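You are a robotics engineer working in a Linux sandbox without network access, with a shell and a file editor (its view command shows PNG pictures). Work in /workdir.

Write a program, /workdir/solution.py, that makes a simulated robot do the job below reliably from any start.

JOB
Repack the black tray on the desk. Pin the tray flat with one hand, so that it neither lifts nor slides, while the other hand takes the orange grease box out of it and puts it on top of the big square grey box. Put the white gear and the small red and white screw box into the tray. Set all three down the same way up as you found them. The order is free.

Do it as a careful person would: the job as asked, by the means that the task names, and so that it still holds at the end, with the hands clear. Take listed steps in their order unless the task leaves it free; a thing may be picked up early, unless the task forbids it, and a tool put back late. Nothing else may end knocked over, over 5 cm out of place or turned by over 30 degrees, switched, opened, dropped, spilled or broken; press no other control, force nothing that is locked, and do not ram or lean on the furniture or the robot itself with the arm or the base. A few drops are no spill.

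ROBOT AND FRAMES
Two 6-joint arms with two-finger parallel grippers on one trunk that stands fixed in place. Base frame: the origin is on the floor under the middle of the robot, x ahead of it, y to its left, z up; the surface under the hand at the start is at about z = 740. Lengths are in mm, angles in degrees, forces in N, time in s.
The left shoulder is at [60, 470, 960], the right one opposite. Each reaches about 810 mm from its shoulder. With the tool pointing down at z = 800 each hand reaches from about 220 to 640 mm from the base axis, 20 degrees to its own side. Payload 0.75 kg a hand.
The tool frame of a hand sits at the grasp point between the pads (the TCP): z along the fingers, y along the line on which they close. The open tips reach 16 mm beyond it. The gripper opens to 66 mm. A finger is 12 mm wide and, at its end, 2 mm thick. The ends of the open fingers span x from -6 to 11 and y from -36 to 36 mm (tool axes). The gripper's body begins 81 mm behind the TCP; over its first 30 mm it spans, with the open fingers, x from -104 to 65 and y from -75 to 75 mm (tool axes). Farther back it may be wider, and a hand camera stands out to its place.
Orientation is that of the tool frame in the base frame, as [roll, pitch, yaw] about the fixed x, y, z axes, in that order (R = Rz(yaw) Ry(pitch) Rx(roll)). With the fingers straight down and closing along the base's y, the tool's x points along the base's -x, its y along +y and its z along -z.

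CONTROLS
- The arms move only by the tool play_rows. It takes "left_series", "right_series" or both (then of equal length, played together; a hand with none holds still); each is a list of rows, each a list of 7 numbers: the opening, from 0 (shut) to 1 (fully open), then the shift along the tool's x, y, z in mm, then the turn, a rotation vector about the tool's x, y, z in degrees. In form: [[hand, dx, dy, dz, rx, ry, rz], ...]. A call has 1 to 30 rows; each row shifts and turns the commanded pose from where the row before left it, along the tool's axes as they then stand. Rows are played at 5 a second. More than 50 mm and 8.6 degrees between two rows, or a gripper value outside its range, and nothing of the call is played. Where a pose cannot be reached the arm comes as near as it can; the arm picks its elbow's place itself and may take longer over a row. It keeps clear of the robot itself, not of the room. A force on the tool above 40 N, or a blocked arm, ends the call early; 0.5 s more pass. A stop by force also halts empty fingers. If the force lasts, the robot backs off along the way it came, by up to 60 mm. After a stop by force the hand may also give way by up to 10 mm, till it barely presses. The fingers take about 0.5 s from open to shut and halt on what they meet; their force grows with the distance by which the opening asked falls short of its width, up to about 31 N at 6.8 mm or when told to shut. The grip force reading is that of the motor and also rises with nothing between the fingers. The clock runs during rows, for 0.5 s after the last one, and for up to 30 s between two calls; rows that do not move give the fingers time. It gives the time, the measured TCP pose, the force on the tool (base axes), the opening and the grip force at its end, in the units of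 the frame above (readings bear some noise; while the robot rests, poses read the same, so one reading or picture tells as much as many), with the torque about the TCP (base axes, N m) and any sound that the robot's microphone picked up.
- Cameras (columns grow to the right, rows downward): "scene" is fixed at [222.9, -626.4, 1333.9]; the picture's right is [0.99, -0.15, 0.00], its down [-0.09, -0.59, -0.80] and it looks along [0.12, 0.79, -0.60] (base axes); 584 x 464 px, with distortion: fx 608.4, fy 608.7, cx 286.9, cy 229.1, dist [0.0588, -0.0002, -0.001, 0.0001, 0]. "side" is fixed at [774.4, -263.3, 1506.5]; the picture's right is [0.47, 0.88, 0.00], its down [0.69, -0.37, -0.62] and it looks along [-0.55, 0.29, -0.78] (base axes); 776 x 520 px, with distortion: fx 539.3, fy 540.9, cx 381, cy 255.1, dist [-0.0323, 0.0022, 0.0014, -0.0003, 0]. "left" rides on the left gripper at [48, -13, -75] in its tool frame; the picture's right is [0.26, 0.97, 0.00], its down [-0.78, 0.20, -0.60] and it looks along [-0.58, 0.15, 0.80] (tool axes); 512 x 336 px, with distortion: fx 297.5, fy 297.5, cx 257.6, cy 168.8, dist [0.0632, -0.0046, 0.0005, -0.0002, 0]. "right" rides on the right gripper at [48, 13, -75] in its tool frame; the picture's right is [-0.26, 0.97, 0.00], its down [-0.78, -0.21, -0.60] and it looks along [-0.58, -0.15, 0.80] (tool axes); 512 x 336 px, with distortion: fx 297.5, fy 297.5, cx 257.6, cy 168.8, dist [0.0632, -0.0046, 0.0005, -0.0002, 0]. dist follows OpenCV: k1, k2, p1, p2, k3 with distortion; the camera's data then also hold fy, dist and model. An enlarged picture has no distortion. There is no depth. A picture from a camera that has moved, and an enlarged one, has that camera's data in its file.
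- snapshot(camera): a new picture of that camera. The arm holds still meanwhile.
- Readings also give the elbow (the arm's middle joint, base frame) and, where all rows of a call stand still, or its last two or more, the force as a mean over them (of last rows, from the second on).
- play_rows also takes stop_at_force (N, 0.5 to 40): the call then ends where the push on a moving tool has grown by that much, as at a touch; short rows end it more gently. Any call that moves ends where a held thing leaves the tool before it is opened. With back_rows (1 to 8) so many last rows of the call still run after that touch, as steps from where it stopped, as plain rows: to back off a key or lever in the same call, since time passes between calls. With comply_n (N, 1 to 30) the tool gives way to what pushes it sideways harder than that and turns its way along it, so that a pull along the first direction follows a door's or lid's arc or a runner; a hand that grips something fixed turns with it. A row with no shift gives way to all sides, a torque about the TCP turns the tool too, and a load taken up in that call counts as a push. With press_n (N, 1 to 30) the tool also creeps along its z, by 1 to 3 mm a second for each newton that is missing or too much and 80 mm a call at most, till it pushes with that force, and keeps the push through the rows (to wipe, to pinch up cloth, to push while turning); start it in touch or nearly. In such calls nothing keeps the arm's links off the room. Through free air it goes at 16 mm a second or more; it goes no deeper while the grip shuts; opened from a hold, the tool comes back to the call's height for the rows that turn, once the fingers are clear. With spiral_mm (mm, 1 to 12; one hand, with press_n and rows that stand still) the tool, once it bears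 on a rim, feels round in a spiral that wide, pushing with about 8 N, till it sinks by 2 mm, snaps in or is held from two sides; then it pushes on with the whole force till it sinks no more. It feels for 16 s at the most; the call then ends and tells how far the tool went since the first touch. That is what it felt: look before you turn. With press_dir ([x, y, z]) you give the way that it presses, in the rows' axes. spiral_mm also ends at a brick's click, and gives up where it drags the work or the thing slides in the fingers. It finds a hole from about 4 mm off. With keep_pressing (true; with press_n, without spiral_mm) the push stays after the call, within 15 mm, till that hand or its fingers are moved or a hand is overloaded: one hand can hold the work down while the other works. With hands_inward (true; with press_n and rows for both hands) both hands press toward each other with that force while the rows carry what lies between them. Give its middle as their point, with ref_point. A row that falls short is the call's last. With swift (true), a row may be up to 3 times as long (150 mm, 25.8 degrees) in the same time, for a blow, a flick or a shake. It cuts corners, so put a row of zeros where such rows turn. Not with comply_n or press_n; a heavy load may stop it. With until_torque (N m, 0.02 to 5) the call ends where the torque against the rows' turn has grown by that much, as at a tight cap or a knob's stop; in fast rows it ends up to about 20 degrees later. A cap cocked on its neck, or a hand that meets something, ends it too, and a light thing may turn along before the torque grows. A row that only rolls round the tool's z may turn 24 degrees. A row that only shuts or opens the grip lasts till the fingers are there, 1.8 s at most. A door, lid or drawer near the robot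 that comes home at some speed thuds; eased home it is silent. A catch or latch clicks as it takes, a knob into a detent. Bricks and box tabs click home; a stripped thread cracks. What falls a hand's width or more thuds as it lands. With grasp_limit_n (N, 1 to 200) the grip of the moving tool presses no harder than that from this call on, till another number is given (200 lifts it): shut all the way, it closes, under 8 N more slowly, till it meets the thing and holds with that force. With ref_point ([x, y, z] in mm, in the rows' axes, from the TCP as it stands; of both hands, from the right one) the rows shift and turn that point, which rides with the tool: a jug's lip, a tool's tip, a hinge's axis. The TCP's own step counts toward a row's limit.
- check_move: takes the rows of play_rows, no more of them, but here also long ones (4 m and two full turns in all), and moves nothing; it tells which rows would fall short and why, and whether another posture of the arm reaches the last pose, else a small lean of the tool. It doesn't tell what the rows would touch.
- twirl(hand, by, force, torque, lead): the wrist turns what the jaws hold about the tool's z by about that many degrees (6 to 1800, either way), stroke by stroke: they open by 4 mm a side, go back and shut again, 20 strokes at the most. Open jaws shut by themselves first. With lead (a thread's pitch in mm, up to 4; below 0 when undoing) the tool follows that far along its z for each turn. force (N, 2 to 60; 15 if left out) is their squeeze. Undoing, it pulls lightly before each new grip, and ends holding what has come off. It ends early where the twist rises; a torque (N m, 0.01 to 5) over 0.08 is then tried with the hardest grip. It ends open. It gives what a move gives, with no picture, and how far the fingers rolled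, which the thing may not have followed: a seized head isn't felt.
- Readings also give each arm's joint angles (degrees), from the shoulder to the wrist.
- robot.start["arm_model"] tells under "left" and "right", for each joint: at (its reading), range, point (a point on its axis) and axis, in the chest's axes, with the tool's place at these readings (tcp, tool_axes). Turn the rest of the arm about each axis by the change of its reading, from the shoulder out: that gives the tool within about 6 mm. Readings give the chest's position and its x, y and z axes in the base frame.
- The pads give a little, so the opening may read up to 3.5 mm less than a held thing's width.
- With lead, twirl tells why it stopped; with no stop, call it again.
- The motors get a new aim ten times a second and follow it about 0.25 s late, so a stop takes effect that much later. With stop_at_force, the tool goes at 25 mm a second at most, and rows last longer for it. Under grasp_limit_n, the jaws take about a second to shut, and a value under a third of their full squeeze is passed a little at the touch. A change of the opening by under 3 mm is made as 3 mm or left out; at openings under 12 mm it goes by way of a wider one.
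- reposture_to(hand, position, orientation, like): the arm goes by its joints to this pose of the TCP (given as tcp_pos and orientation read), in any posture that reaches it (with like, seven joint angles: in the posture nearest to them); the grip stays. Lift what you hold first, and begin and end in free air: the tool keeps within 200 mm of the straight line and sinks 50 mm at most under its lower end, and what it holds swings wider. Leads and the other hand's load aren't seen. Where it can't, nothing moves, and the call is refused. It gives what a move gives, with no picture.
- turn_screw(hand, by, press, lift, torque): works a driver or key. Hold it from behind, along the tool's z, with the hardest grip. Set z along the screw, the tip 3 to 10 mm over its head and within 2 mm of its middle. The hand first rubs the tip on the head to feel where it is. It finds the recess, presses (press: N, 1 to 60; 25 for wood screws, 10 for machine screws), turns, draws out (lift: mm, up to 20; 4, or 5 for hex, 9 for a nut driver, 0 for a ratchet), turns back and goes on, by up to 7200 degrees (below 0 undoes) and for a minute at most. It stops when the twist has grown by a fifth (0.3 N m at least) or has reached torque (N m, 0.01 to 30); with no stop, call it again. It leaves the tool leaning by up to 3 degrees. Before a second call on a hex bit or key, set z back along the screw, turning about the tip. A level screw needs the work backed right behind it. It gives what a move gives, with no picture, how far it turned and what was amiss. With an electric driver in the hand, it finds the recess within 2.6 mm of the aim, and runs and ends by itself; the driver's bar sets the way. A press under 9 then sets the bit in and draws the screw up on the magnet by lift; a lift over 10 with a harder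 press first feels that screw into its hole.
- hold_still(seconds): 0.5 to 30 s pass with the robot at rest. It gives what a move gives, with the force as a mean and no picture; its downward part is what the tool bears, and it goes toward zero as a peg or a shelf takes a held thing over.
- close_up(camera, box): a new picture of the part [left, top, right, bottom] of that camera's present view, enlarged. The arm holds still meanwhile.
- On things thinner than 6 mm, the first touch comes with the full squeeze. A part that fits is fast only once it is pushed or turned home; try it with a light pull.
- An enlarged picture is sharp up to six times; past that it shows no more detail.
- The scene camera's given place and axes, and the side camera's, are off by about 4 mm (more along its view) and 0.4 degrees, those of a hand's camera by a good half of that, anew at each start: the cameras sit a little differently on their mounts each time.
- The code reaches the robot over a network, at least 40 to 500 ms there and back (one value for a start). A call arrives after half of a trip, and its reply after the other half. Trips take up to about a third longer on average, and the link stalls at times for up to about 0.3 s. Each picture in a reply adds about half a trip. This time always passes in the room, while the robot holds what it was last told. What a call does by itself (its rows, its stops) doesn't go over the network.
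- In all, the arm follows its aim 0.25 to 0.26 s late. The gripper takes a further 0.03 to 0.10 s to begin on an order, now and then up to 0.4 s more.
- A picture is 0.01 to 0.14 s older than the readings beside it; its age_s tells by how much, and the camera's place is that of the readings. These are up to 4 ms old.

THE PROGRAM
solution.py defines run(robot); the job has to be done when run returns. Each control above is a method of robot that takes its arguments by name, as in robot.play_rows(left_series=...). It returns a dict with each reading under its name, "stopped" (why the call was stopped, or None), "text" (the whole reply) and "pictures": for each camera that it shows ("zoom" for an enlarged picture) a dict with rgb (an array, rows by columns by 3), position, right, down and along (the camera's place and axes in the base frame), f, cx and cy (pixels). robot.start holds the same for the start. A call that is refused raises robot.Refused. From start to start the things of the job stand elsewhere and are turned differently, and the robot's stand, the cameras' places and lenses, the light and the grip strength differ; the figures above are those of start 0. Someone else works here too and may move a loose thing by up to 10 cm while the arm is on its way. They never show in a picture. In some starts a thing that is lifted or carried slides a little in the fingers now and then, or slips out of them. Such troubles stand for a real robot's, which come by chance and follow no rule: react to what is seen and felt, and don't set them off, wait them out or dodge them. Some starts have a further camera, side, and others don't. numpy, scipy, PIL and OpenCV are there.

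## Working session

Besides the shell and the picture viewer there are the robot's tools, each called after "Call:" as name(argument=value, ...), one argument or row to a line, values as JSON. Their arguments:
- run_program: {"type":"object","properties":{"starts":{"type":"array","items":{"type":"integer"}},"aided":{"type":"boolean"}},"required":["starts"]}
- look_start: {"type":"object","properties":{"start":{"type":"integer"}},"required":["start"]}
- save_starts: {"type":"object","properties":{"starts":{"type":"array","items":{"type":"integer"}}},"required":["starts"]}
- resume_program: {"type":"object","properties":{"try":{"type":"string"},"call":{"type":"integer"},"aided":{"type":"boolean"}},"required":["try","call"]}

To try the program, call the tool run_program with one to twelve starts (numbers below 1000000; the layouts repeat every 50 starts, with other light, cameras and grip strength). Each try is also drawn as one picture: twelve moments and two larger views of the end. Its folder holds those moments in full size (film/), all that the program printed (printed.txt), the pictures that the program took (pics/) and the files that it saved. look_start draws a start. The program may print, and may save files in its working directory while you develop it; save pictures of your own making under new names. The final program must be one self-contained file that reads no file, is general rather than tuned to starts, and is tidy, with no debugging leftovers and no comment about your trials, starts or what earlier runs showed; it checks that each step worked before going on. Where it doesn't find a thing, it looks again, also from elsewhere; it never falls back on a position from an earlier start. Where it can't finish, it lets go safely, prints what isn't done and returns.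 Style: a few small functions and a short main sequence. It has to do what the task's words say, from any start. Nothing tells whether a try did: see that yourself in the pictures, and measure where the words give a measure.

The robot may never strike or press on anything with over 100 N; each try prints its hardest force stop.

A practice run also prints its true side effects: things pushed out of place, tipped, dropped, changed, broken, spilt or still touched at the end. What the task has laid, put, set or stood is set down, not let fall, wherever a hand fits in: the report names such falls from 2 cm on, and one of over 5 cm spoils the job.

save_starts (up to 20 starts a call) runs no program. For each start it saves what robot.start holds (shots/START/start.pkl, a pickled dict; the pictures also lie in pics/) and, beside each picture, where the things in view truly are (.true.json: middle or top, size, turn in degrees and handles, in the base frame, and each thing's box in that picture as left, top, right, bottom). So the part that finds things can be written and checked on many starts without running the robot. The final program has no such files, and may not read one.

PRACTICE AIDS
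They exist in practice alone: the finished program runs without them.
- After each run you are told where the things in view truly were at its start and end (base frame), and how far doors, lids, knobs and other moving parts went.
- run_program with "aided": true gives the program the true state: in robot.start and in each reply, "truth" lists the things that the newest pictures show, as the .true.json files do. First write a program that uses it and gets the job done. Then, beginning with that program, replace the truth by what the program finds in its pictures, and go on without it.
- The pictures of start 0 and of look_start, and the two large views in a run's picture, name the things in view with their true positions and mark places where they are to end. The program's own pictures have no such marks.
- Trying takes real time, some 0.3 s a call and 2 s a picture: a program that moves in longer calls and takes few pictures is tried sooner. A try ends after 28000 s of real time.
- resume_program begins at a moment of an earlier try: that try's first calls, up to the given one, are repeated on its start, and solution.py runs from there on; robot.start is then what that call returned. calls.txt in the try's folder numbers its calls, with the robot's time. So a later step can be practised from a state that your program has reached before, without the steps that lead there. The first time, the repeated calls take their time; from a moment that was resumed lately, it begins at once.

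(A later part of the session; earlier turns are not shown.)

```bash
cd /workdir && cmp solution.py dev/final_v3.py && echo same && wc -l solution.py && ls runs | tail -15 && ls runs/032_start626 runs/032_start639 && cat solution.py
```

```text
same
1177 solution.py
031_start545
031_start549
031_start586
032_start601
032_start609
032_start613
032_start617
032_start623
032_start626
032_start627
032_start630
032_start633
032_start636
032_start639
032_start646
runs/032_start626:
calls.txt
film
film.png
pics
printed.txt
solution.py

runs/032_start639:
calls.txt
film
film.png
pics
printed.txt
solution.py
"""Repack the tray: pin it, move the grease box onto the grey box, put the gear and the screw box in.

Lengths are in mm, angles in degrees. A pose of a hand is [x, y, z, heading, lean, tilt]: the
fingers hang down, close across the heading, and swing toward the heading by the tilt.
"""
from copy import copy, deepcopy
from dataclasses import dataclass, replace
from functools import cached_property

import cv2
import numpy as np
from scipy.spatial.distance import cdist
from scipy.spatial.transform import Rotation

DESK = 740.
OPEN = 66.
TIPS = 16.      # beyond the TCP
UP = np.array([0, 0, 1., 0, 0, 0])
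CROSS = {name: np.cross(np.eye(3), axis) for name, axis in zip('XYZ', np.eye(3))}


class Setback(Exception):
    """A step did not work."""


class Overload(Setback):
    """A force stopped a hand."""


# ---------------------------------------------------------------- shapes

def rot(axes, *angles):
    """Rotation matrices for turns about the named axes in a row; the angles may be arrays."""
    R = np.eye(3)
    for axis, angle in zip(axes, angles):
        K, a = CROSS[axis], np.radians(angle)[..., None, None]
        R = R @ (np.eye(3) + np.sin(a) * K + (1 - np.cos(a)) * (K @ K))
    return R


def tool_axes(pose):
    return rot('ZXY', pose[..., 3], pose[..., 4], 180 - pose[..., 5])


def pose_of(tcp, axes):
    angles = Rotation.from_matrix(axes.reshape(-1, 3, 3)).as_euler('ZXY', degrees=True)
    heading, lean, pitch = angles.T.reshape(3, *tcp.shape[:-1])
    return np.concatenate([tcp, np.stack([heading, lean, wrap(180 - pitch)], -1)], -1)


def wrap(angle, period=360):
    return (angle + period / 2) % period - period / 2


def grid(*values):
    """All combinations of the values, one to a row."""
    return np.stack(np.meshgrid(*values, indexing='ij'), -1).reshape(-1, len(values)).astype(float)


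@dataclass(frozen=True)
class Block:
    """A prism with rounded corners, hollow if it has a wall. Its own axes start in the middle of its foot."""
    size: tuple
    x: float = 0.
    y: float = 0.
    foot: float = DESK
    yaw: float = 0.
    corner: float = 0.
    wall: float = 0.
    name: str = ''
    lean: float = 0.
    tilt: float = 0.

    @cached_property
    def axes(self):
        return rot('ZXY', self.yaw, self.lean, self.tilt)

    @property
    def origin(self):
        return np.array([self.x, self.y, self.foot])

    @property
    def top(self):
        return self.foot + self.size[2]

    @property
    def dip(self):
        """How far its lowest corner lies under the middle of its foot."""
        return np.abs(self.axes[2, :2]) @ self.size[:2] / 2

    @property
    def seat(self):
        """The height at which things stand in or on it."""
        return self.foot + (self.wall or self.size[2])

    def place(self, points):
        return points @ self.axes.T + self.origin

    def local(self, points):
        return (points - self.origin) @ self.axes

    def place_hand(self, holds):
        return pose_of(self.place(holds[..., :3]), self.axes @ tool_axes(holds))

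    def local_hand(self, poses):
        return pose_of(self.local(poses[..., :3]), self.axes.T @ tool_axes(poses))

    def held_at(self, pose, hold):
        """Where it is when a hand at this pose has this hold on it."""
        axes = tool_axes(pose) @ tool_axes(hold).T
        yaw, lean, tilt = Rotation.from_matrix(axes).as_euler('ZXY', degrees=True)
        x, y, foot = pose[:3] - axes @ hold[:3]
        return replace(self, x=x, y=y, foot=foot, yaw=yaw, lean=lean, tilt=tilt)

    def corners(self):
        return grid([-.5, 0, .5], [-.5, 0, .5], [0, 1]) * self.size

    def margin(self, q):
        """How far points in its own axes lie outside its footprint."""
        u, v = (np.abs(q[..., k]) - self.size[k] / 2 + self.corner for k in range(2))
        return np.hypot(np.maximum(u, 0), np.maximum(v, 0)) + np.minimum(np.maximum(u, v), 0) - self.corner

    def outside(self, points):
        return self.margin(self.local(points))

    def distance(self, points):
        q = self.local(points)
        u = np.abs(self.margin(q) + self.wall / 2) - self.wall / 2 if self.wall else self.margin(q)
        v = np.maximum(-q[..., 2], q[..., 2] - self.size[2])
        return np.hypot(np.maximum(u, 0), np.maximum(v, 0)) + np.minimum(np.maximum(u, v), 0)


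@dataclass
class Balls:
    centres: np.ndarray
    radii: np.ndarray
    name: str = 'arm'

    def grown(self, margin):
        return replace(self, radii=self.radii + margin)

    def distance(self, p):
        radii = np.broadcast_to(self.radii, self.centres.shape[:-1]).ravel()
        return (cdist(p.reshape(-1, 3), self.centres.reshape(-1, 3)) - radii).min(1).reshape(p.shape[:-1])


TRAY, GREASE, GREY, SCREWS, GEAR = 'tray', 'grease box', 'grey box', 'screw box', 'gear'
SHAPES = {GREY: Block((115, 115, 40), name=GREY),
          SCREWS: Block((70, 50, 25), foot=DESK + 3, name=SCREWS),
          GREASE: Block((40, 100, 34), foot=DESK + 4, name=GREASE),
          GEAR: Block((52, 52, 12), foot=DESK + 3, corner=26, name=GEAR),
          TRAY: Block((195, 170, 32), corner=10, wall=4, name=TRAY)}


def landmark(tray):
    """The middle of the tray's far wall. The robot's stand varies, so the room is measured from there."""
    return tray.place(tray.corners())[:, 0].max(), tray.y


def relay(x, y):
    """A free patch of the desk that both hands reach. The edge of the mat runs across its middle."""
    return Block((160, 280, 3), x - 268, y - 98)


def furniture(x, y):
    """Zones to keep out of."""
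    def zone(x0, x1, y0, y1, top, corner=0, foot=DESK):
        return Block((x1 - x0, y1 - y0, top - foot), x + (x0 + x1) / 2, y + (y0 + y1) / 2, foot, 0, corner)
    return [Block((3000, 3000, 100), foot=DESK - 100),                  # desk
            Block((440, 1230, 55), -35, 0, 780),                        # the robot's platform
            zone(-146, 245, 123, 470, 1300),                            # printer
            zone(-188, -130, 150, 190, 1110, foot=980),                 # its handle
            zone(-165, 260, 106, 480, 785),                             # its plinth
            zone(10, 210, -141, 59, 905, 100),                          # whisky stand
            zone(45, 175, -106, 24, 1130, 65),                          # decanter
            zone(-187, -63, -140, -122, 752),                           # bodkin
            zone(-265, -155, -495, -385, 955, 55),                      # plush cat: head,
            zone(-262, -90, -525, -375, 865, 75),                       # chest,
            zone(-315, -60, -1000, -440, 900, 60),                      # body
            replace(zone(-290, -182, -396, -348, 790, 24), yaw=-52)]    # and paw


# ---------------------------------------------------------------- seeing

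# The upper faces as patches (half width, from, to, colour), and the mix of colours that shows each best.
FACES = {GREY: [(58, -58, 58, (212, 200, 180)), (58, 26, 58, (142, 146, 150)), (47, 32, 49, (190, 190, 190)),
                (49, -15, 15, (100, 95, 88)), (44, -46, -28, (180, 170, 153))],
         GREASE: [(20, -50, 50, (232, 155, 80)), (20, 22, 50, (243, 130, 52)), (17, -6, 6, (125, 90, 55)),
                  (15, -38, -25, (205, 140, 78))],
         SCREWS: [(35, -25, 25, (245, 240, 230)), (35, 11, 25, (210, 100, 95)), (20, -8, 8, (125, 122, 118)),
                  (25, -19, -12, (210, 205, 197))],
         GEAR: [(26, -26, 26, (225, 218, 205))]}
MIXES = {GREY: (0, .5, .5), GREASE: (1, 0, -.5), SCREWS: (0, 1, 0), GEAR: (0, .5, .5), TRAY: (1, 0, -.5)}
PACKED = np.array([-62, 10, 0])     # the tray's middle, seen from a grease box that is packed along an end wall
SYMMETRY = {GREY: 90, GREASE: 180, SCREWS: 180, GEAR: 30, TRAY: 180}
FIT_STARTS = {GEAR: [(0, .6), (10, .6), (20, .6)], TRAY: [(0, .6)],     # the turn from the guess, and how far edges are sought
              **dict.fromkeys([GREY, GREASE, SCREWS], [(0, 1), (0, .45)])}
HANDS = 'left', 'right'

# What is unknown, and by how much: a camera's turn and shift on its mount; for a hand also the errors of
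# its joint readings and the shift of its shoulder; and a thing's turn and place.
FIXED_CAMERA = [.4, .4, .4, 3.5, 3.5, 6]
HAND_CAMERA = [.25, .25, .25, 2.5, 2.5, 3.5] + [.6, .5, .6, 4, 1.8, 3] + [4, 4, 4]
DOUBTS = {'scene': FIXED_CAMERA, 'side': FIXED_CAMERA, **dict.fromkeys(HANDS, HAND_CAMERA), **dict.fromkeys(SHAPES, [1] * 6)}
SLOTS = {name: np.arange(end - len(DOUBTS[name]), end) for name, end in zip(DOUBTS, np.cumsum([*map(len, DOUBTS.values())]))}


class World:
    """One Gaussian over all that is unknown."""

    def __init__(self):
        root = np.diag(np.concatenate([*DOUBTS.values()]))
        for hand in HANDS:      # the readings of waist and forearm err in ways that nearly cancel at the fingertips
            root[SLOTS[hand][6], SLOTS[hand][9]] = -1.1
        self.mean, self.cov, self.known = np.zeros(len(root)), root @ root.T, set()

    def error(self, camera, state=None):
        return (self.mean if state is None else state)[SLOTS[camera]]

    def thing(self, name, state=None):
        lean, tilt, yaw, x, y, lowest = (self.mean if state is None else state)[SLOTS[name]]
        thing = replace(SHAPES[name], x=x, y=y, yaw=yaw, lean=lean, tilt=tilt)
        return replace(thing, foot=lowest + thing.dip)

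    def things(self, but=None):
        return [self.thing(name) for name in SHAPES if name in self.known and name != but]

    def put(self, thing, doubt, wobble=.05, height=1):
        """Forget what was known of a thing, and believe it to be here."""
        slot = SLOTS[thing.name]
        self.mean[slot] = thing.lean, thing.tilt, thing.yaw, thing.x, thing.y, thing.foot - thing.dip
        self.cov[slot], self.cov[:, slot] = 0, 0
        self.cov[slot, slot] = np.array([wobble, wobble, doubt, doubt, doubt, height])**2
        self.known.add(thing.name)

    def drift(self, hand, amount):
        """The errors of an arm's readings change a little as it moves, and more under a load."""
        slot = SLOTS[hand][6:]
        self.cov[slot, slot] += (amount * np.array([.3, .3, .3, 1, 1, 1, 3, 3, 3]))**2


class View:
    """A picture, with the parts of the robot that may stand in its way."""

    def __init__(self, world, camera, picture, arms):
        self.world, self.camera, self.picture = world, camera, picture
        self.arm = next((copy(arm) for arm in arms if arm.name == camera), None)
        gain = np.clip(225 / np.percentile(picture['rgb'][..., 0], 98), 1, 1.4)
        self.image = cv2.GaussianBlur((picture['rgb'] * gain).astype(np.float32), (0, 0), .7)
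        self.mount = picture['position'], np.array([picture[key] for key in ('right', 'down', 'along')]).T
        if self.arm:
            tcp, axes, _ = self.arm.forward(self.arm.q)
            self.mount = (self.mount[0] - tcp) @ axes, axes.T @ self.mount[1]
        hiding = [arm.shape() for arm in arms]
        self.hiding = Balls(self.local(np.vstack([b.centres for b in hiding])), np.hstack([b.radii for b in hiding]) + 1.5)

    def frame(self, state=None):
        """The camera's true place and axes."""
        error, (eye, axes) = self.world.error(self.camera, state), self.mount
        if self.arm:
            tcp, tool, _ = self.arm.truly(self.arm.q, state)
            eye, axes = tcp + tool @ eye, tool @ axes
        return eye + axes @ error[3:6], axes @ Rotation.from_rotvec(error[:3], degrees=True).as_matrix()

    def local(self, points, state=None):
        eye, axes = self.frame(state)
        return (points - eye) @ axes

    def pixels(self, points, state=None):
        p, lens = self.local(points, state), self.picture
        u = p[..., :2] / np.maximum(p[..., 2:], 1)
        r = np.minimum((u * u).sum(-1, keepdims=True), 3)
        return u * (1 + lens['dist'][0] * r + lens['dist'][1] * r * r) * [lens['f'], lens['fy']] + [lens['cx'], lens['cy']]

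    def colours(self, pixels):
        flat = pixels.reshape(len(pixels), -1, 2).astype(np.float32)
        return cv2.remap(self.image, flat, None, cv2.INTER_LINEAR, borderMode=cv2.BORDER_REPLICATE).reshape(*pixels.shape[:-1], 3)

    def shows(self, points, blocks=(), state=None):
        """Which points are in the picture and hidden neither by the robot nor by the blocks."""
        u, rays = self.pixels(points, state), self.local(points, state)
        seen = ((u > 3) & (u < np.array(self.image.shape[1::-1]) - 4)).all(-1)
        far = np.linalg.norm(rays, axis=-1, keepdims=True)
        centres, radii = self.hiding.centres, self.hiding.radii
        ahead = rays / far @ centres.T
        seen &= ~(((centres**2).sum(1) - ahead**2 < radii**2) & (ahead > radii) & (ahead < far)).any(-1)
        back = (self.frame(state)[0] - points) / far
        for block in blocks:
            seen &= block.distance(points + np.multiply.outer(np.arange(3, 90, 3), back)).min(0) > -.2
        return seen


def smear(image, kernel):
    return cv2.filter2D(image.astype(np.float32), -1, kernel.astype(np.float32), borderType=cv2.BORDER_CONSTANT)


def slopes(image):
    """The gradient of a picture, as complex numbers."""
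    down, right = np.gradient(cv2.GaussianBlur(image, (0, 0), .8), axis=(0, 1))
    return down + 1j * right


def overlap(field, pattern):
    return smear(field.real, pattern.real) + smear(field.imag, pattern.imag)


def paint(name, points):
    """How a thing and its surroundings look from above, at points in its own axes."""
    rgb = np.zeros(points.shape)
    for half, low, high, colour in FACES[name]:
        rgb[(np.abs(points[..., 0]) <= half) & (points[..., 1] >= low) & (points[..., 1] <= high)] = colour
    rgb[SHAPES[name].margin(points) > -2.5 * (name == GEAR)] = 80, 70, 60
    return rgb


def match_face(view, thing, ground, patch, yaws):
    """For each yaw, a map of how well the print on a thing's upper face fits."""
    def outlines(rgb):
        return slopes(np.sqrt(np.abs(rgb @ MIXES[thing.name])))
    rgb, seen = view.colours(view.pixels(ground)), view.shows(ground)
    directions = seen * outlines(rgb) / np.hypot(np.abs(outlines(rgb)), .25)
    core = np.linalg.norm(patch, axis=-1) < min(thing.size[:2]) / 2.2
    mean = np.abs(smear(rgb * seen[..., None], core) / (smear(seen, core)[..., None] + 1e-3))
    cast = np.log((mean + 25) / (paint(thing.name, patch)[core].mean(0) + 25))
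    likeness = np.exp(-cast.var(-1) / .25**2 - (cast.mean(-1) / .8)**2)
    for yaw in yaws:
        pattern = outlines(paint(thing.name, patch @ rot('Z', yaw)))
        yield likeness * overlap(directions, pattern / np.abs(pattern).sum())


def match_walls(view, tray, ground, patch, yaws):
< truncated lines 365-867 >
...         range(-120, 121, 30)).T
    depth, length = np.array(tray.size)[np.array([wall, wall + 1], int) % 2] / 2
    tips = (rot('Z', 90 * wall) @ np.c_[inset - depth, along * (length - 14), tray.size[2] + 6 - inset / 3][..., None])[..., 0]
    axes = rot('ZYZ', 90 * wall + skew, 180 - slant, spin)
    poses = pose_of(tray.place(tips - TIPS * axes[..., 2]), tray.axes @ axes)
    margin = np.maximum(tray.margin(tips + 6 * axes[..., 0]), tray.margin(tips - 6 * axes[..., 0]))      # of the tips' corners
    return arm.unwound(poses), 10 * np.exp(margin / 5)


def plan_pinned(taker, pinner, thing, target, tray, obstacles):
    """A pose for one arm on the tray's rim, and a plan for the other that keeps clear of it."""
    poses, risks = pins(pinner, tray)
    around = replace(thing, size=np.add(thing.size, [10, 10, 0]))
    risks += pinner.risk(poses - 10 * UP, 0, [other for other in obstacles if other.name != TRAY] + [around])
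    order = np.argsort(risks)[:min(np.sum(risks < BLOCKED / 2), 400)]
    poses, risks = poses[order], risks[order] + pinner.risk(poses[order] + LIFT * UP, 0, obstacles) / 2
    arms = [pinner.balls(pose, 0).grown(ELBOW_ROOM) for pose in poses]
    free = list(options(taker, thing, target, obstacles))
    stages = np.reshape([[way.grasp, *carriage(way, thing, target)[0][::36], way.landing] for way in free], (-1, 7, 6))
    promise = risks + [(taker.risk(stages, GRIPS[thing.name][1], [arm]).clip(0, [BLOCKED, 6, 1, 1, 1, 1, 3]).sum(1)
                        + [option.risk for option in free]).min(initial=BLOCKED * 9) for arm in arms]
    return choose([replace(option, risk=option.risk + risks[k], pin=poses[k]) for k in np.argsort(promise)[:10]
                   for option in options(taker, thing, target, obstacles + [arms[k]])], thing, target)


def vantage(arm, thing, distance, obstacles, tilts=(-10, 5, 20), avoid=None):
    """A pose from which the hand's camera sees a thing between and beyond the fingers."""
    heading, tilt, far = grid(np.arange(-180, 180, 20), tilts, np.array([.8, 1, 1.25, 1.6]) * distance).T
    poses = np.c_[np.zeros((len(far), 3)), heading, 0 * tilt, tilt]
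    seen = [48, 13 * arm.side, -75] + far[:, None] * [-.47, -.12 * arm.side, .87]
    poses[:, :3] = [thing.x, thing.y, thing.top] - (tool_axes(poses) @ seen[..., None])[..., 0]
    poses = arm.unwound(poses)
    risk = arm.risk(poses, OPEN, obstacles) * 3 + effort(arm.pose(), poses) / 600 + np.abs(far / distance - 1) + tilt / 60
    if avoid is not None:
        risk += 2 * (effort(avoid, poses) < DICE.uniform(80, 200))
    return poses[risk.argmin()]


# ---------------------------------------------------------------- the job

PARKED = {'left': np.array([240., 300, 1020, -50, 0, 0]), 'right': np.array([140., -240, 1020, 60, 0, 0])}
OVERVIEWS = [('left', [260, 90, 940, 0, 0, 5]), ('left', [250, 200, 950, -20, 0, -15]), ('right', [250, -80, 950, 20, 0, -15]),
             ('left', [230, 10, 950, -20, 0, -20]), ('right', [280, -160, 980, 0, 0, 0]), ('right', [270, 20, 940, 40, 0, 5])]
TARGETS = {GREASE: GREY, SCREWS: TRAY, GEAR: TRAY}


class Cell:
    """The robot with its two arms, and what it knows of the desk."""

    def __init__(self, robot):
        self.robot, self.world = robot, World()
        self.room, self.relay = furniture(0, 0)[:2], None
        self.left, self.right = self.arms = [Arm(robot, self.world, name) for name in PARKED]
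        self.fixed = [name for name in ('scene', 'side') if name in robot.start['pictures']]
        self.left.partner, self.right.partner = self.right, self.left
        self.relays = dict.fromkeys(TARGETS, 0)

    def obstacles(self, but=None, arm=None):
        """The furniture, the things but one, and whichever arm is not this one."""
        others = [arm.partner.shape().grown(ELBOW_ROOM)] if arm else []
        return self.room + self.world.things(but) + others

    def travel(self, arm, goal, like=None):
        name, load = (arm.held.name, load_of(arm.held, arm.hold)) if arm.held else (None, ())
        path, risk = route(arm, arm.pose(), goal, self.obstacles(name, arm), arm.width, load, like)
        if risk > BLOCKED / 2:
            raise Setback(f'no clear way for the {arm.name} hand')
        arm.follow(path, 16 if arm.held else 25)

    def park(self, arm):
        if effort(arm.pose(), PARKED[arm.name]) > 60:
            self.travel(arm, PARKED[arm.name])

    def view(self, camera):
        picture = self.robot.snapshot(camera=camera)['pictures'][camera]
        for arm in self.arms:
            if arm.held:
                self.world.put(arm.held.held_at(arm.pose(), arm.hold), 10, 10, 10)
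        return View(self.world, camera, picture, self.arms)


def draw_back(cell):
    """Bring both hands from wherever they start to their places above the desk's near edge."""
    for arm in cell.arms:
        pose = arm.pose()
        arm.move([np.r_[min(pose[0], 260), pose[1], max(pose[2], 1000), pose[3:]], PARKED[arm.name]])


def views(cell):
    """Pictures of the whole desk: from the fixed cameras, then from the hands in several places."""
    yield from map(cell.view, cell.fixed)
    for name, pose in OVERVIEWS:
        arm = getattr(cell, name)
        cell.park(arm.partner)
        cell.travel(arm, np.array(pose, float))
        yield cell.view(name)
        yield cell.view('scene')


def survey(cell, names, pictures):
    """Search pictures for things until all are found. Gives those that are still missing."""
    missing = list(names)
    for view in pictures if missing else ():
        if view.camera in HANDS:
            align(view, but=missing)
        missing = [name for name in missing if not spot(cell, view, name)]
        if not missing:
            break
    return missing


def spot(cell, view, name):
    """Look for a thing where it was last seen, then round about, then all over the desk."""
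    world = cell.world
    if name in world.known and any(recognise(view, world.thing(name), reach) for reach in (20 * (name == TRAY), 110)):
        return True
    if not recognise(view, replace(SHAPES[name], x=420, y=60), 330):
        return False
    if name == TRAY and not cell.relay:
        anchor = landmark(world.thing(TRAY))
        cell.room, cell.relay = furniture(*anchor), relay(*anchor)
    return True


def find(cell, *names):
    missing = survey(cell, names, views(cell))
    if missing:
        raise Setback('cannot find the ' + ' or the '.join(missing))


def inspect(cell, arm, name):
    """Look at a thing from near by with this hand's camera; failing that, search for it and look from another side."""
    pose = None
    for _ in range(2):
        thing = cell.world.thing(name)
        cell.park(arm.partner)
        arm.grip(OPEN)
        pose = vantage(arm, thing, 200 + thing.size[0] / 2, cell.obstacles(arm=arm), avoid=pose)
        cell.travel(arm, pose)
        view = cell.view(arm.name)
        if recognise(view, thing, 130):
            align(view, but=[name])
            return
        find(cell, name)
    raise Setback(f'the {arm.name} hand cannot see the {name}')


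def glance(cell, arm, name):
    """Look at a thing with the hand slanted, to learn how the readings of its wrist err."""
    cell.travel(arm, vantage(arm, cell.world.thing(name), 200, cell.obstacles(arm=arm), tilts=[35]))
    align(cell.view(arm.name))


def sight(cell, arm, name):
    """Check with the hand's camera that a thing is about where it was."""
    view, thing = cell.view(arm.name), cell.world.thing(name)
    seen = recognise(view, thing, 0) or recognise(view, thing, 30)
    if not seen or np.linalg.norm(cell.world.thing(name).origin - thing.origin) > 20:
        raise Setback(f'the {name} is not under the {arm.name} hand')
    return cell.world.thing(name)


def take(cell, arm, thing, grasp):
    """Take the thing, correcting the grasp by what the hand's camera sees on the way down."""
    width, opening, height = GRIPS[thing.name]
    hold = thing.local_hand(grasp)
    opening, clear = min(opening + .4 * abs(hold[4]), OPEN), thing.size[2] - height + 5 + .45 * abs(hold[4])
    arm.grip(opening)
    cell.travel(arm, grasp + (LIFT + 10) * UP)
    for above in (clear + 12, clear):
        thing = sight(cell, arm, thing.name)
        grasp = arm.unwound(thing.place_hand(hold))
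        arm.move(grasp + above * UP, 8)
    for _ in range(3):
        if abs((arm.pose() - grasp)[:3] @ tool_axes(grasp * [1, 1, 1, 1, 0, 0])[:, 1]) > (opening - width) / 4:
            arm.move([grasp + (clear + 14) * UP, grasp + clear * UP], 8)
    feel = 6 * (thing.name == GEAR)     # the gear is so flat that the tips first feel for the desk
    arm.sink(grasp, feel)
    if arm.pose()[2] > grasp[2] + 6:
        raise Setback(f'the fingers do not get down beside the {thing.name}')
    if feel:
        arm.move(arm.pose() + 2 * UP)
    arm.grip(0)
    if abs(arm.width - width + 2) > 7:
        raise Setback(f'the fingers missed the {thing.name}')
    arm.held, arm.hold, arm.taken_at = thing, hold_on(thing, grasp + (arm.pose() - grasp) * UP), grasp
    arm.move(grasp + LIFT * UP, 10)


def set_down(cell, arm, pose, above):
    """Lower the held thing from so far above a pose until it stands, and let go."""
    thing = arm.held
    arm.move([pose + above * UP, pose + 16 * UP], 8)
    if arm.sink(pose, 16):
        raise Setback(f'the {thing.name} finds nothing to stand on')
    if arm.pose()[2] > pose[2] + 22:
        raise Setback(f'something is in the way of the {thing.name}')
    cell.world.put(replace(thing.held_at(pose, arm.hold), lean=0, tilt=0), 8)
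    arm.move(arm.pose() + 3 * (thing.name == GEAR) * UP)     # ease off, the more so if the tips are on the ground
    arm.grip(GRIPS[thing.name][0] + LET_GO)
    arm.held = None
    arm.rise(LIFT + 5)


def transfer(cell, option, thing, target):
    """Carry out a plan, and see where the thing has come to stand."""
    arm, pose, name = option.arm, option.landing, thing.name
    take(cell, arm, thing, option.grasp)
    cell.travel(arm, pose + clearance(target) * UP, option.path)
    view = cell.view(arm.name)
    if recognise(view, cell.world.thing(name), 0):
        arm.hold = cell.world.thing(name).local_hand(arm.pose())
    if target.name == GREY and (recognise(view, target, 0) or recognise(view, target, 130)):
        target = cell.world.thing(GREY)
    risk, pose = landing(arm, arm.hold, thing, target, cell.obstacles(name, arm), pose, 1 / 30)
    set_down(cell, arm, pose, clearance(target))
    recognise(cell.view(arm.name), cell.world.thing(name), 40)


def pin(cell, arm, pose):
    """Press the tray onto the desk with the shut fingers."""
    arm.grip(0)
    cell.travel(arm, pose + LIFT * UP)
    arm.move(pose + 30 * UP, 8)
    arm.move(pose + 16 * UP, 6)
    arm.press_down()
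    if not -14 < arm.pose()[2] - pose[2] < 24:
        raise Setback('the fingers missed the tray')


def shift(cell, name):
    """Put a thing in or on its target with one hand; the right hand first brings it nearer if that is much easier."""
    def best(arms, target):
        return plan(arms, cell.world.thing(name), target, cell.obstacles(name))
    option = best(cell.arms, cell.world.thing(TARGETS[name]))
    nearer = option.risk > 2.8 + 4 * cell.relays[name] and best([cell.right], cell.relay).risk < min(option.risk + 1, BLOCKED)
    arm = cell.right if nearer else option.arm or cell.left
    inspect(cell, arm, name)
    target = cell.relay if nearer else cell.world.thing(TARGETS[name])
    option = best([arm], target)
    if not option.arm:
        raise Setback(f'no way to move the {name}')
    transfer(cell, option, cell.world.thing(name), target)
    cell.relays[name] += nearer


def unpack(cell):
    """Pin the tray with the right hand while the left moves the grease box onto the grey box."""
    left, right, world = cell.left, cell.right, cell.world
    inspect(cell, left, GREY)
    inspect(cell, right, GREASE)
    glance(cell, right, GREASE)
    grease, grey, tray = map(world.thing, (GREASE, GREY, TRAY))
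    option = plan_pinned(left, right, grease, grey, tray, cell.obstacles(GREASE))
    if option.arm:
        pin(cell, right, option.pin)
        transfer(cell, option, grease, grey)
        right.rise(LIFT)
    elif tray.outside(grease.origin) > 0:       # it is out already, and lies where the pinning arm would be
        shift(cell, GREASE)
    else:
        raise Setback('no room for both hands at the tray')


def deliver(cell, name):
    find(cell, *(other for other in SHAPES if other in (name, TARGETS[name], TRAY) and other not in cell.world.known))
    if name == GREASE:
        unpack(cell)
    else:
        shift(cell, name)


def put_back(cell, arm):
    arm.rise(20)
    cell.travel(arm, arm.taken_at + LIFT * UP)
    set_down(cell, arm, arm.taken_at, LIFT)


def let_go(cell):
    """After a setback: set down what a hand still holds, and take both hands away."""
    for arm in cell.arms:
        if arm.holds() and not attempt(put_back, cell, arm) and arm.holds():
            arm.sink(arm.pose() * (1 - UP) + DESK * UP)
        if arm.held:
            below = arm.held.held_at(arm.pose(), arm.hold)
            cell.world.put(replace(SHAPES[below.name], x=below.x, y=below.y, yaw=below.yaw), 40)
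            arm.held = None
        if arm.width > 10:
            arm.grip(max(arm.opening, min(arm.width + LET_GO, OPEN)))
        arm.rise(np.clip(860 - arm.pose()[2], 0, 70))
        attempt(Cell.park, cell, arm)
        arm.grip(OPEN)


def in_place(world, name):
    thing, target = world.thing(name), world.thing(TARGETS[name])
    return ({name, target.name} <= world.known and thing.axes[2, 2] > .99
            and abs(thing.foot - target.seat) < 6 and target.outside(thing.origin) < -20)


def undone(cell):
    return [name for name in TARGETS if not in_place(cell.world, name)]


def get_ready(cell):
    missing = survey(cell, SHAPES, map(cell.view, cell.fixed))
    draw_back(cell)
    find(cell, *missing)


def take_stock(cell):
    """Take the hands away, and see where everything stands."""
    for arm in cell.arms:
        cell.park(arm)
    find(cell, *SHAPES)


def attempt(step, cell, *arguments):
    """Carry out a step, and tell whether it worked."""
    try:
        step(cell, *arguments)
    except (Setback, cell.robot.Refused) as setback:
        print(setback)
        return False
    return True


def run(robot):
    cell, setbacks = Cell(robot), dict.fromkeys(TARGETS, 0)
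    attempt(get_ready, cell)
    for _ in range(18):
        if not undone(cell):
            break
        name = min(undone(cell), key=lambda name: setbacks[name] // 5)
        worked = attempt(deliver, cell, name)
        if not worked:
            setbacks[name] += 1
            attempt(let_go, cell)
        if not (worked and undone(cell)):
            attempt(take_stock, cell)
    for arm in cell.arms:
        attempt(Cell.park, cell, arm)
    for name in undone(cell):
        print(f'not done: the {name} has not been put with the {TARGETS[name]}')
```

View /workdir/runs/032_start626/film.png

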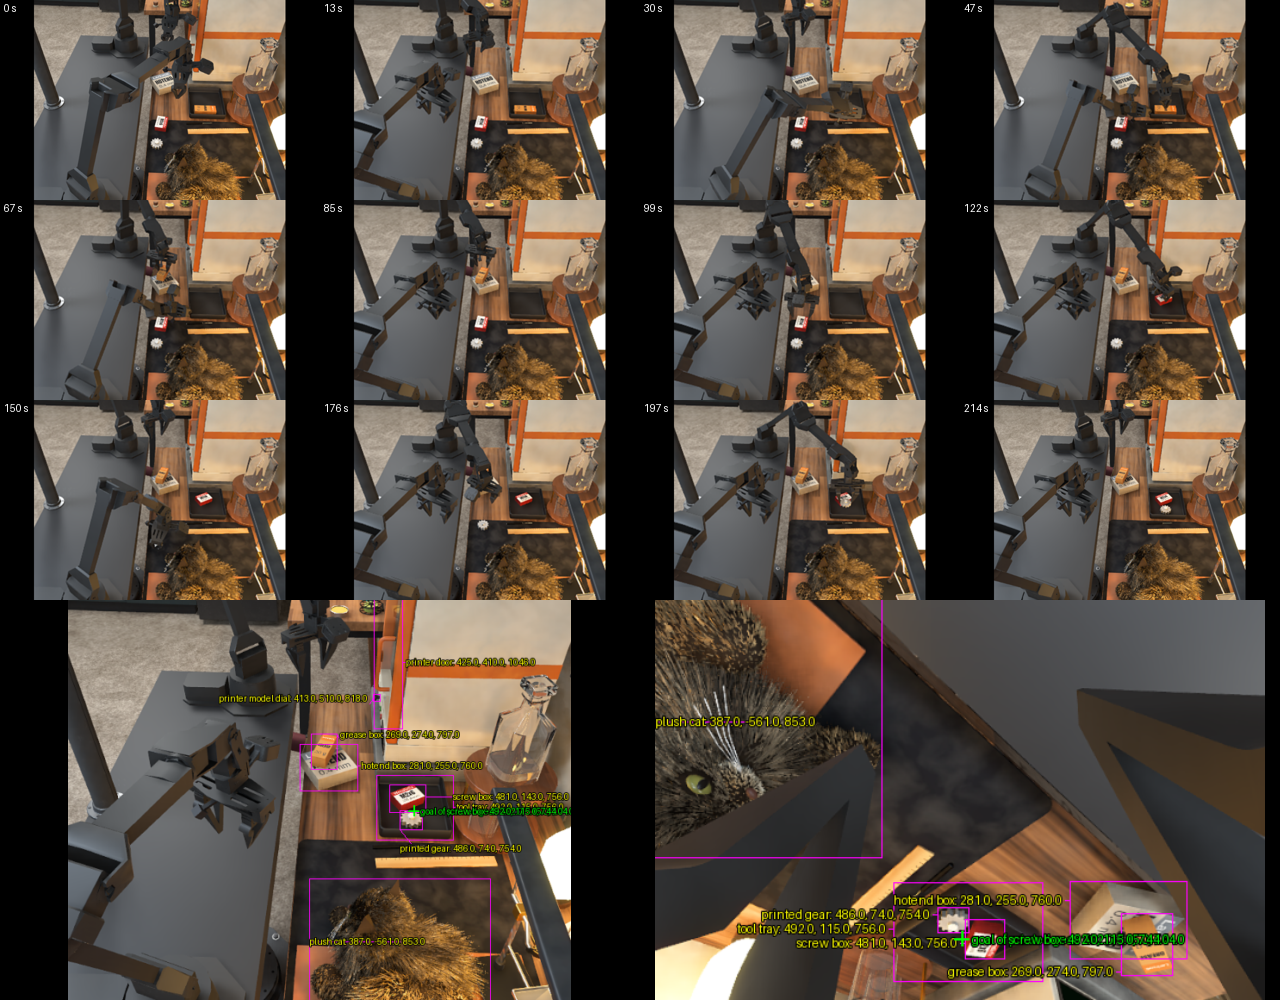

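View /workdir/runs/032_start639/film.png

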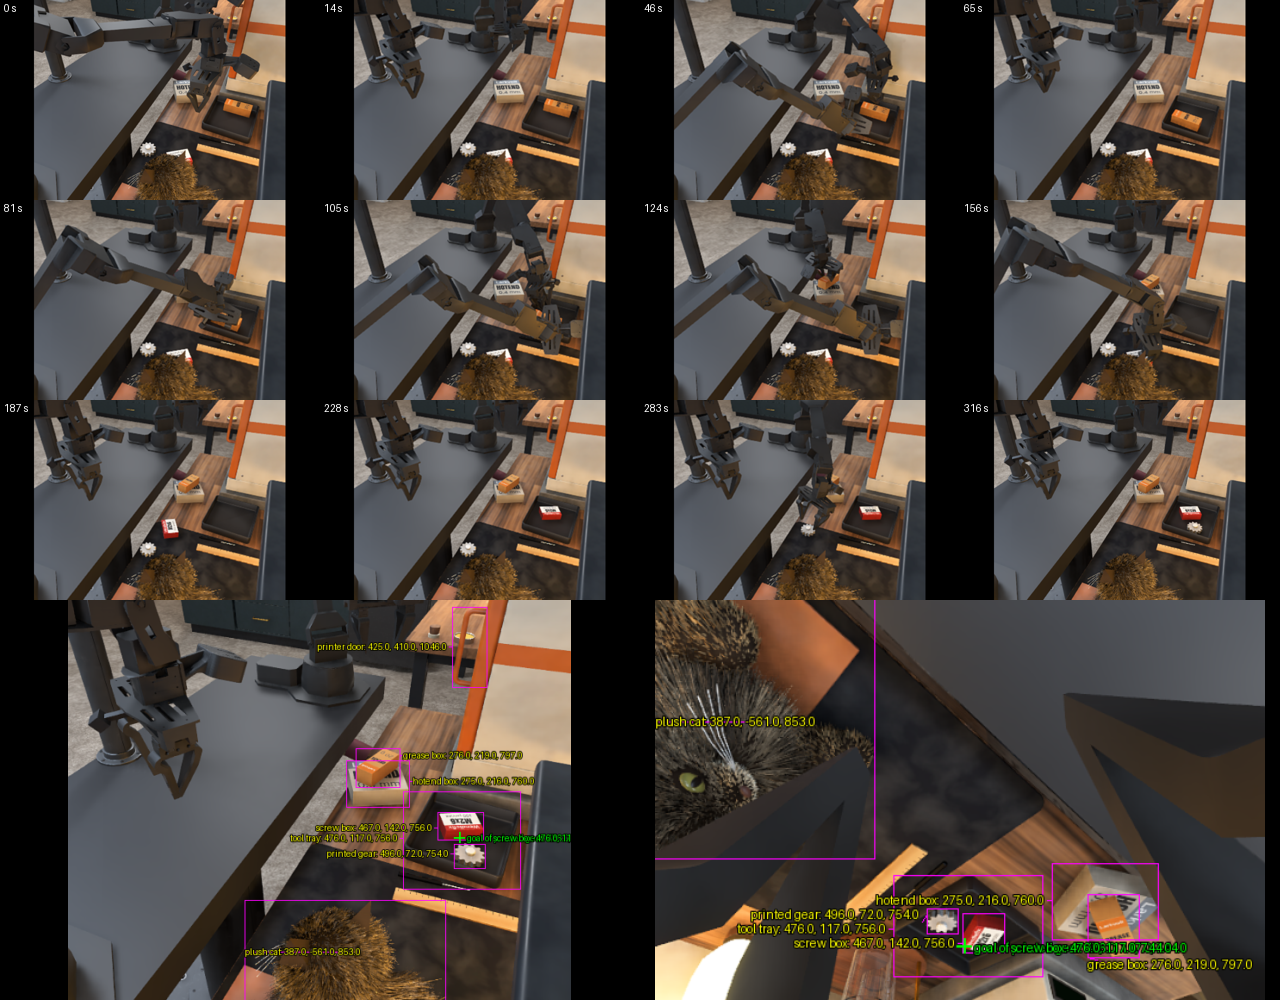

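```bash
cd /workdir && for d in runs/032_start*; do echo "== $d"; cmp $d/solution.py solution.py; cat $d/printed.txt; tail -1 $d/calls.txt | cut -c1-160; done
```

```text
== runs/032_start601
91 162.8 s snapshot
== runs/032_start609
141 264.7 s snapshot
== runs/032_start613
92 181.9 s snapshot
== runs/032_start617
113 197.6 s snapshot
== runs/032_start623
114 218.6 s snapshot
== runs/032_start626
118 214.0 s snapshot
== runs/032_start627
the screw box is not under the left hand
132 271.7 s play_rows
== runs/032_start630
91 175.6 s snapshot
== runs/032_start633
the gear is not under the left hand
126 249.0 s snapshot
== runs/032_start636
88 176.2 s snapshot
== runs/032_start639
the grease box is not under the left hand
171 315.6 s snapshot
== runs/032_start646
140 282.4 s snapshot
```

View /workdir/runs/032_start627/film.png

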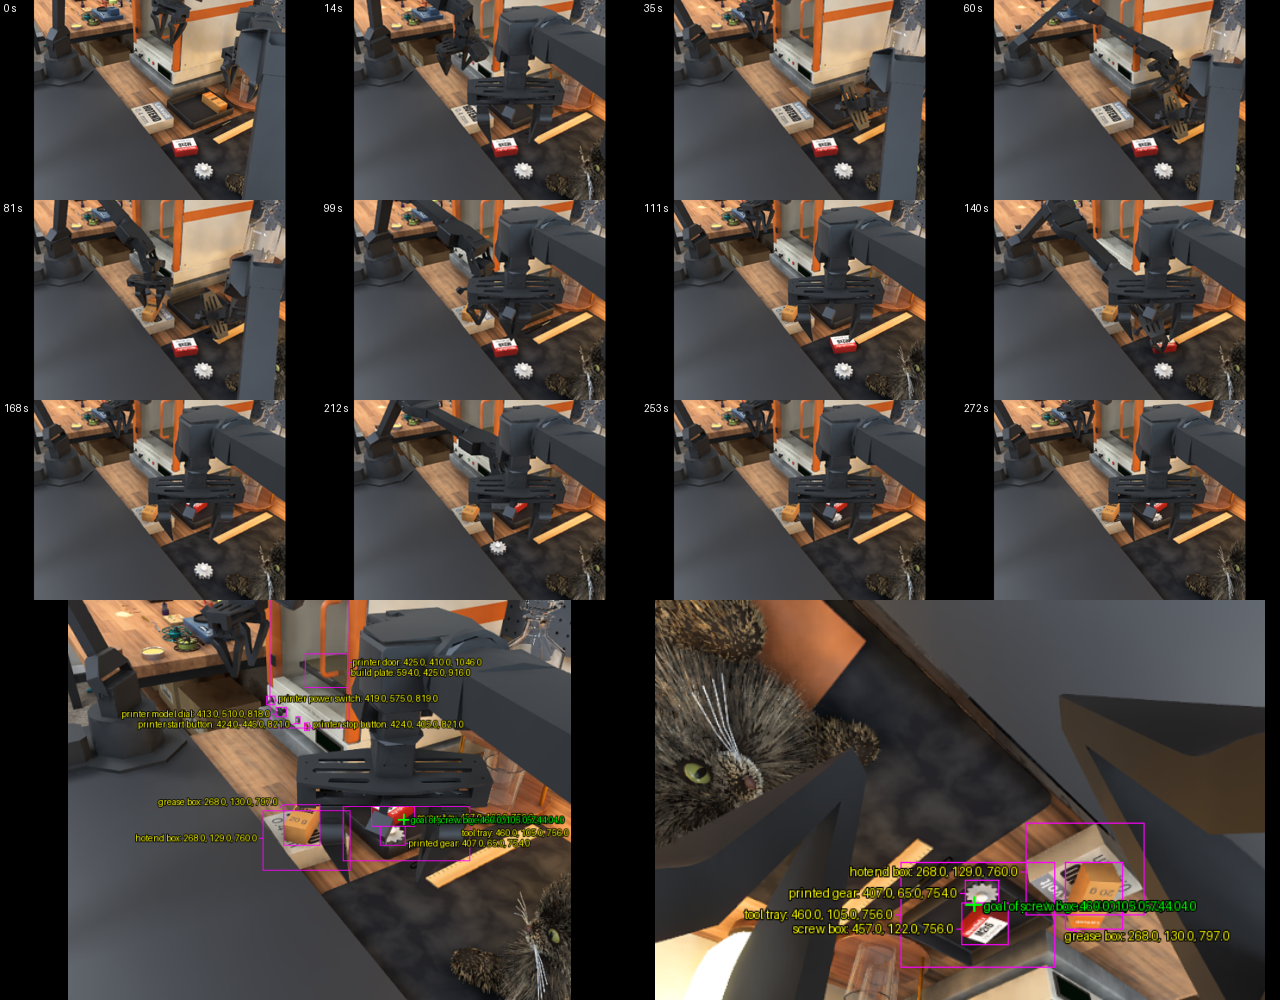

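View /workdir/runs/032_start633/film.png

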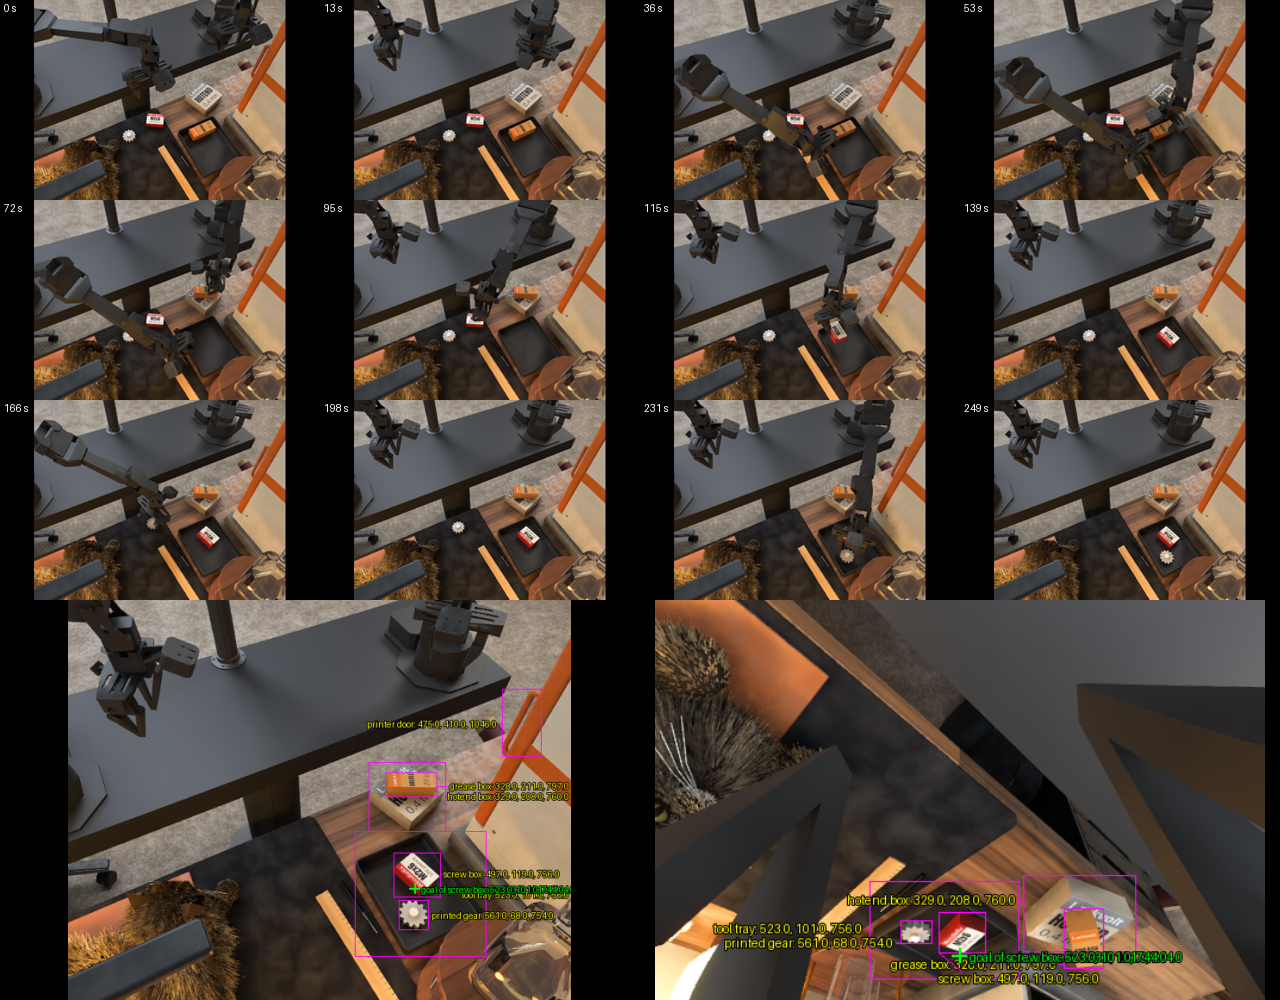

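```bash
cd /workdir && python3 -m py_compile solution.py && echo compiles && grep -nE "open\(|truth|pickle|imwrite|DBG|\.json|start [0-9]" solution.py; echo "grep rc $?"
```

```text
compiles
grep rc 1
```

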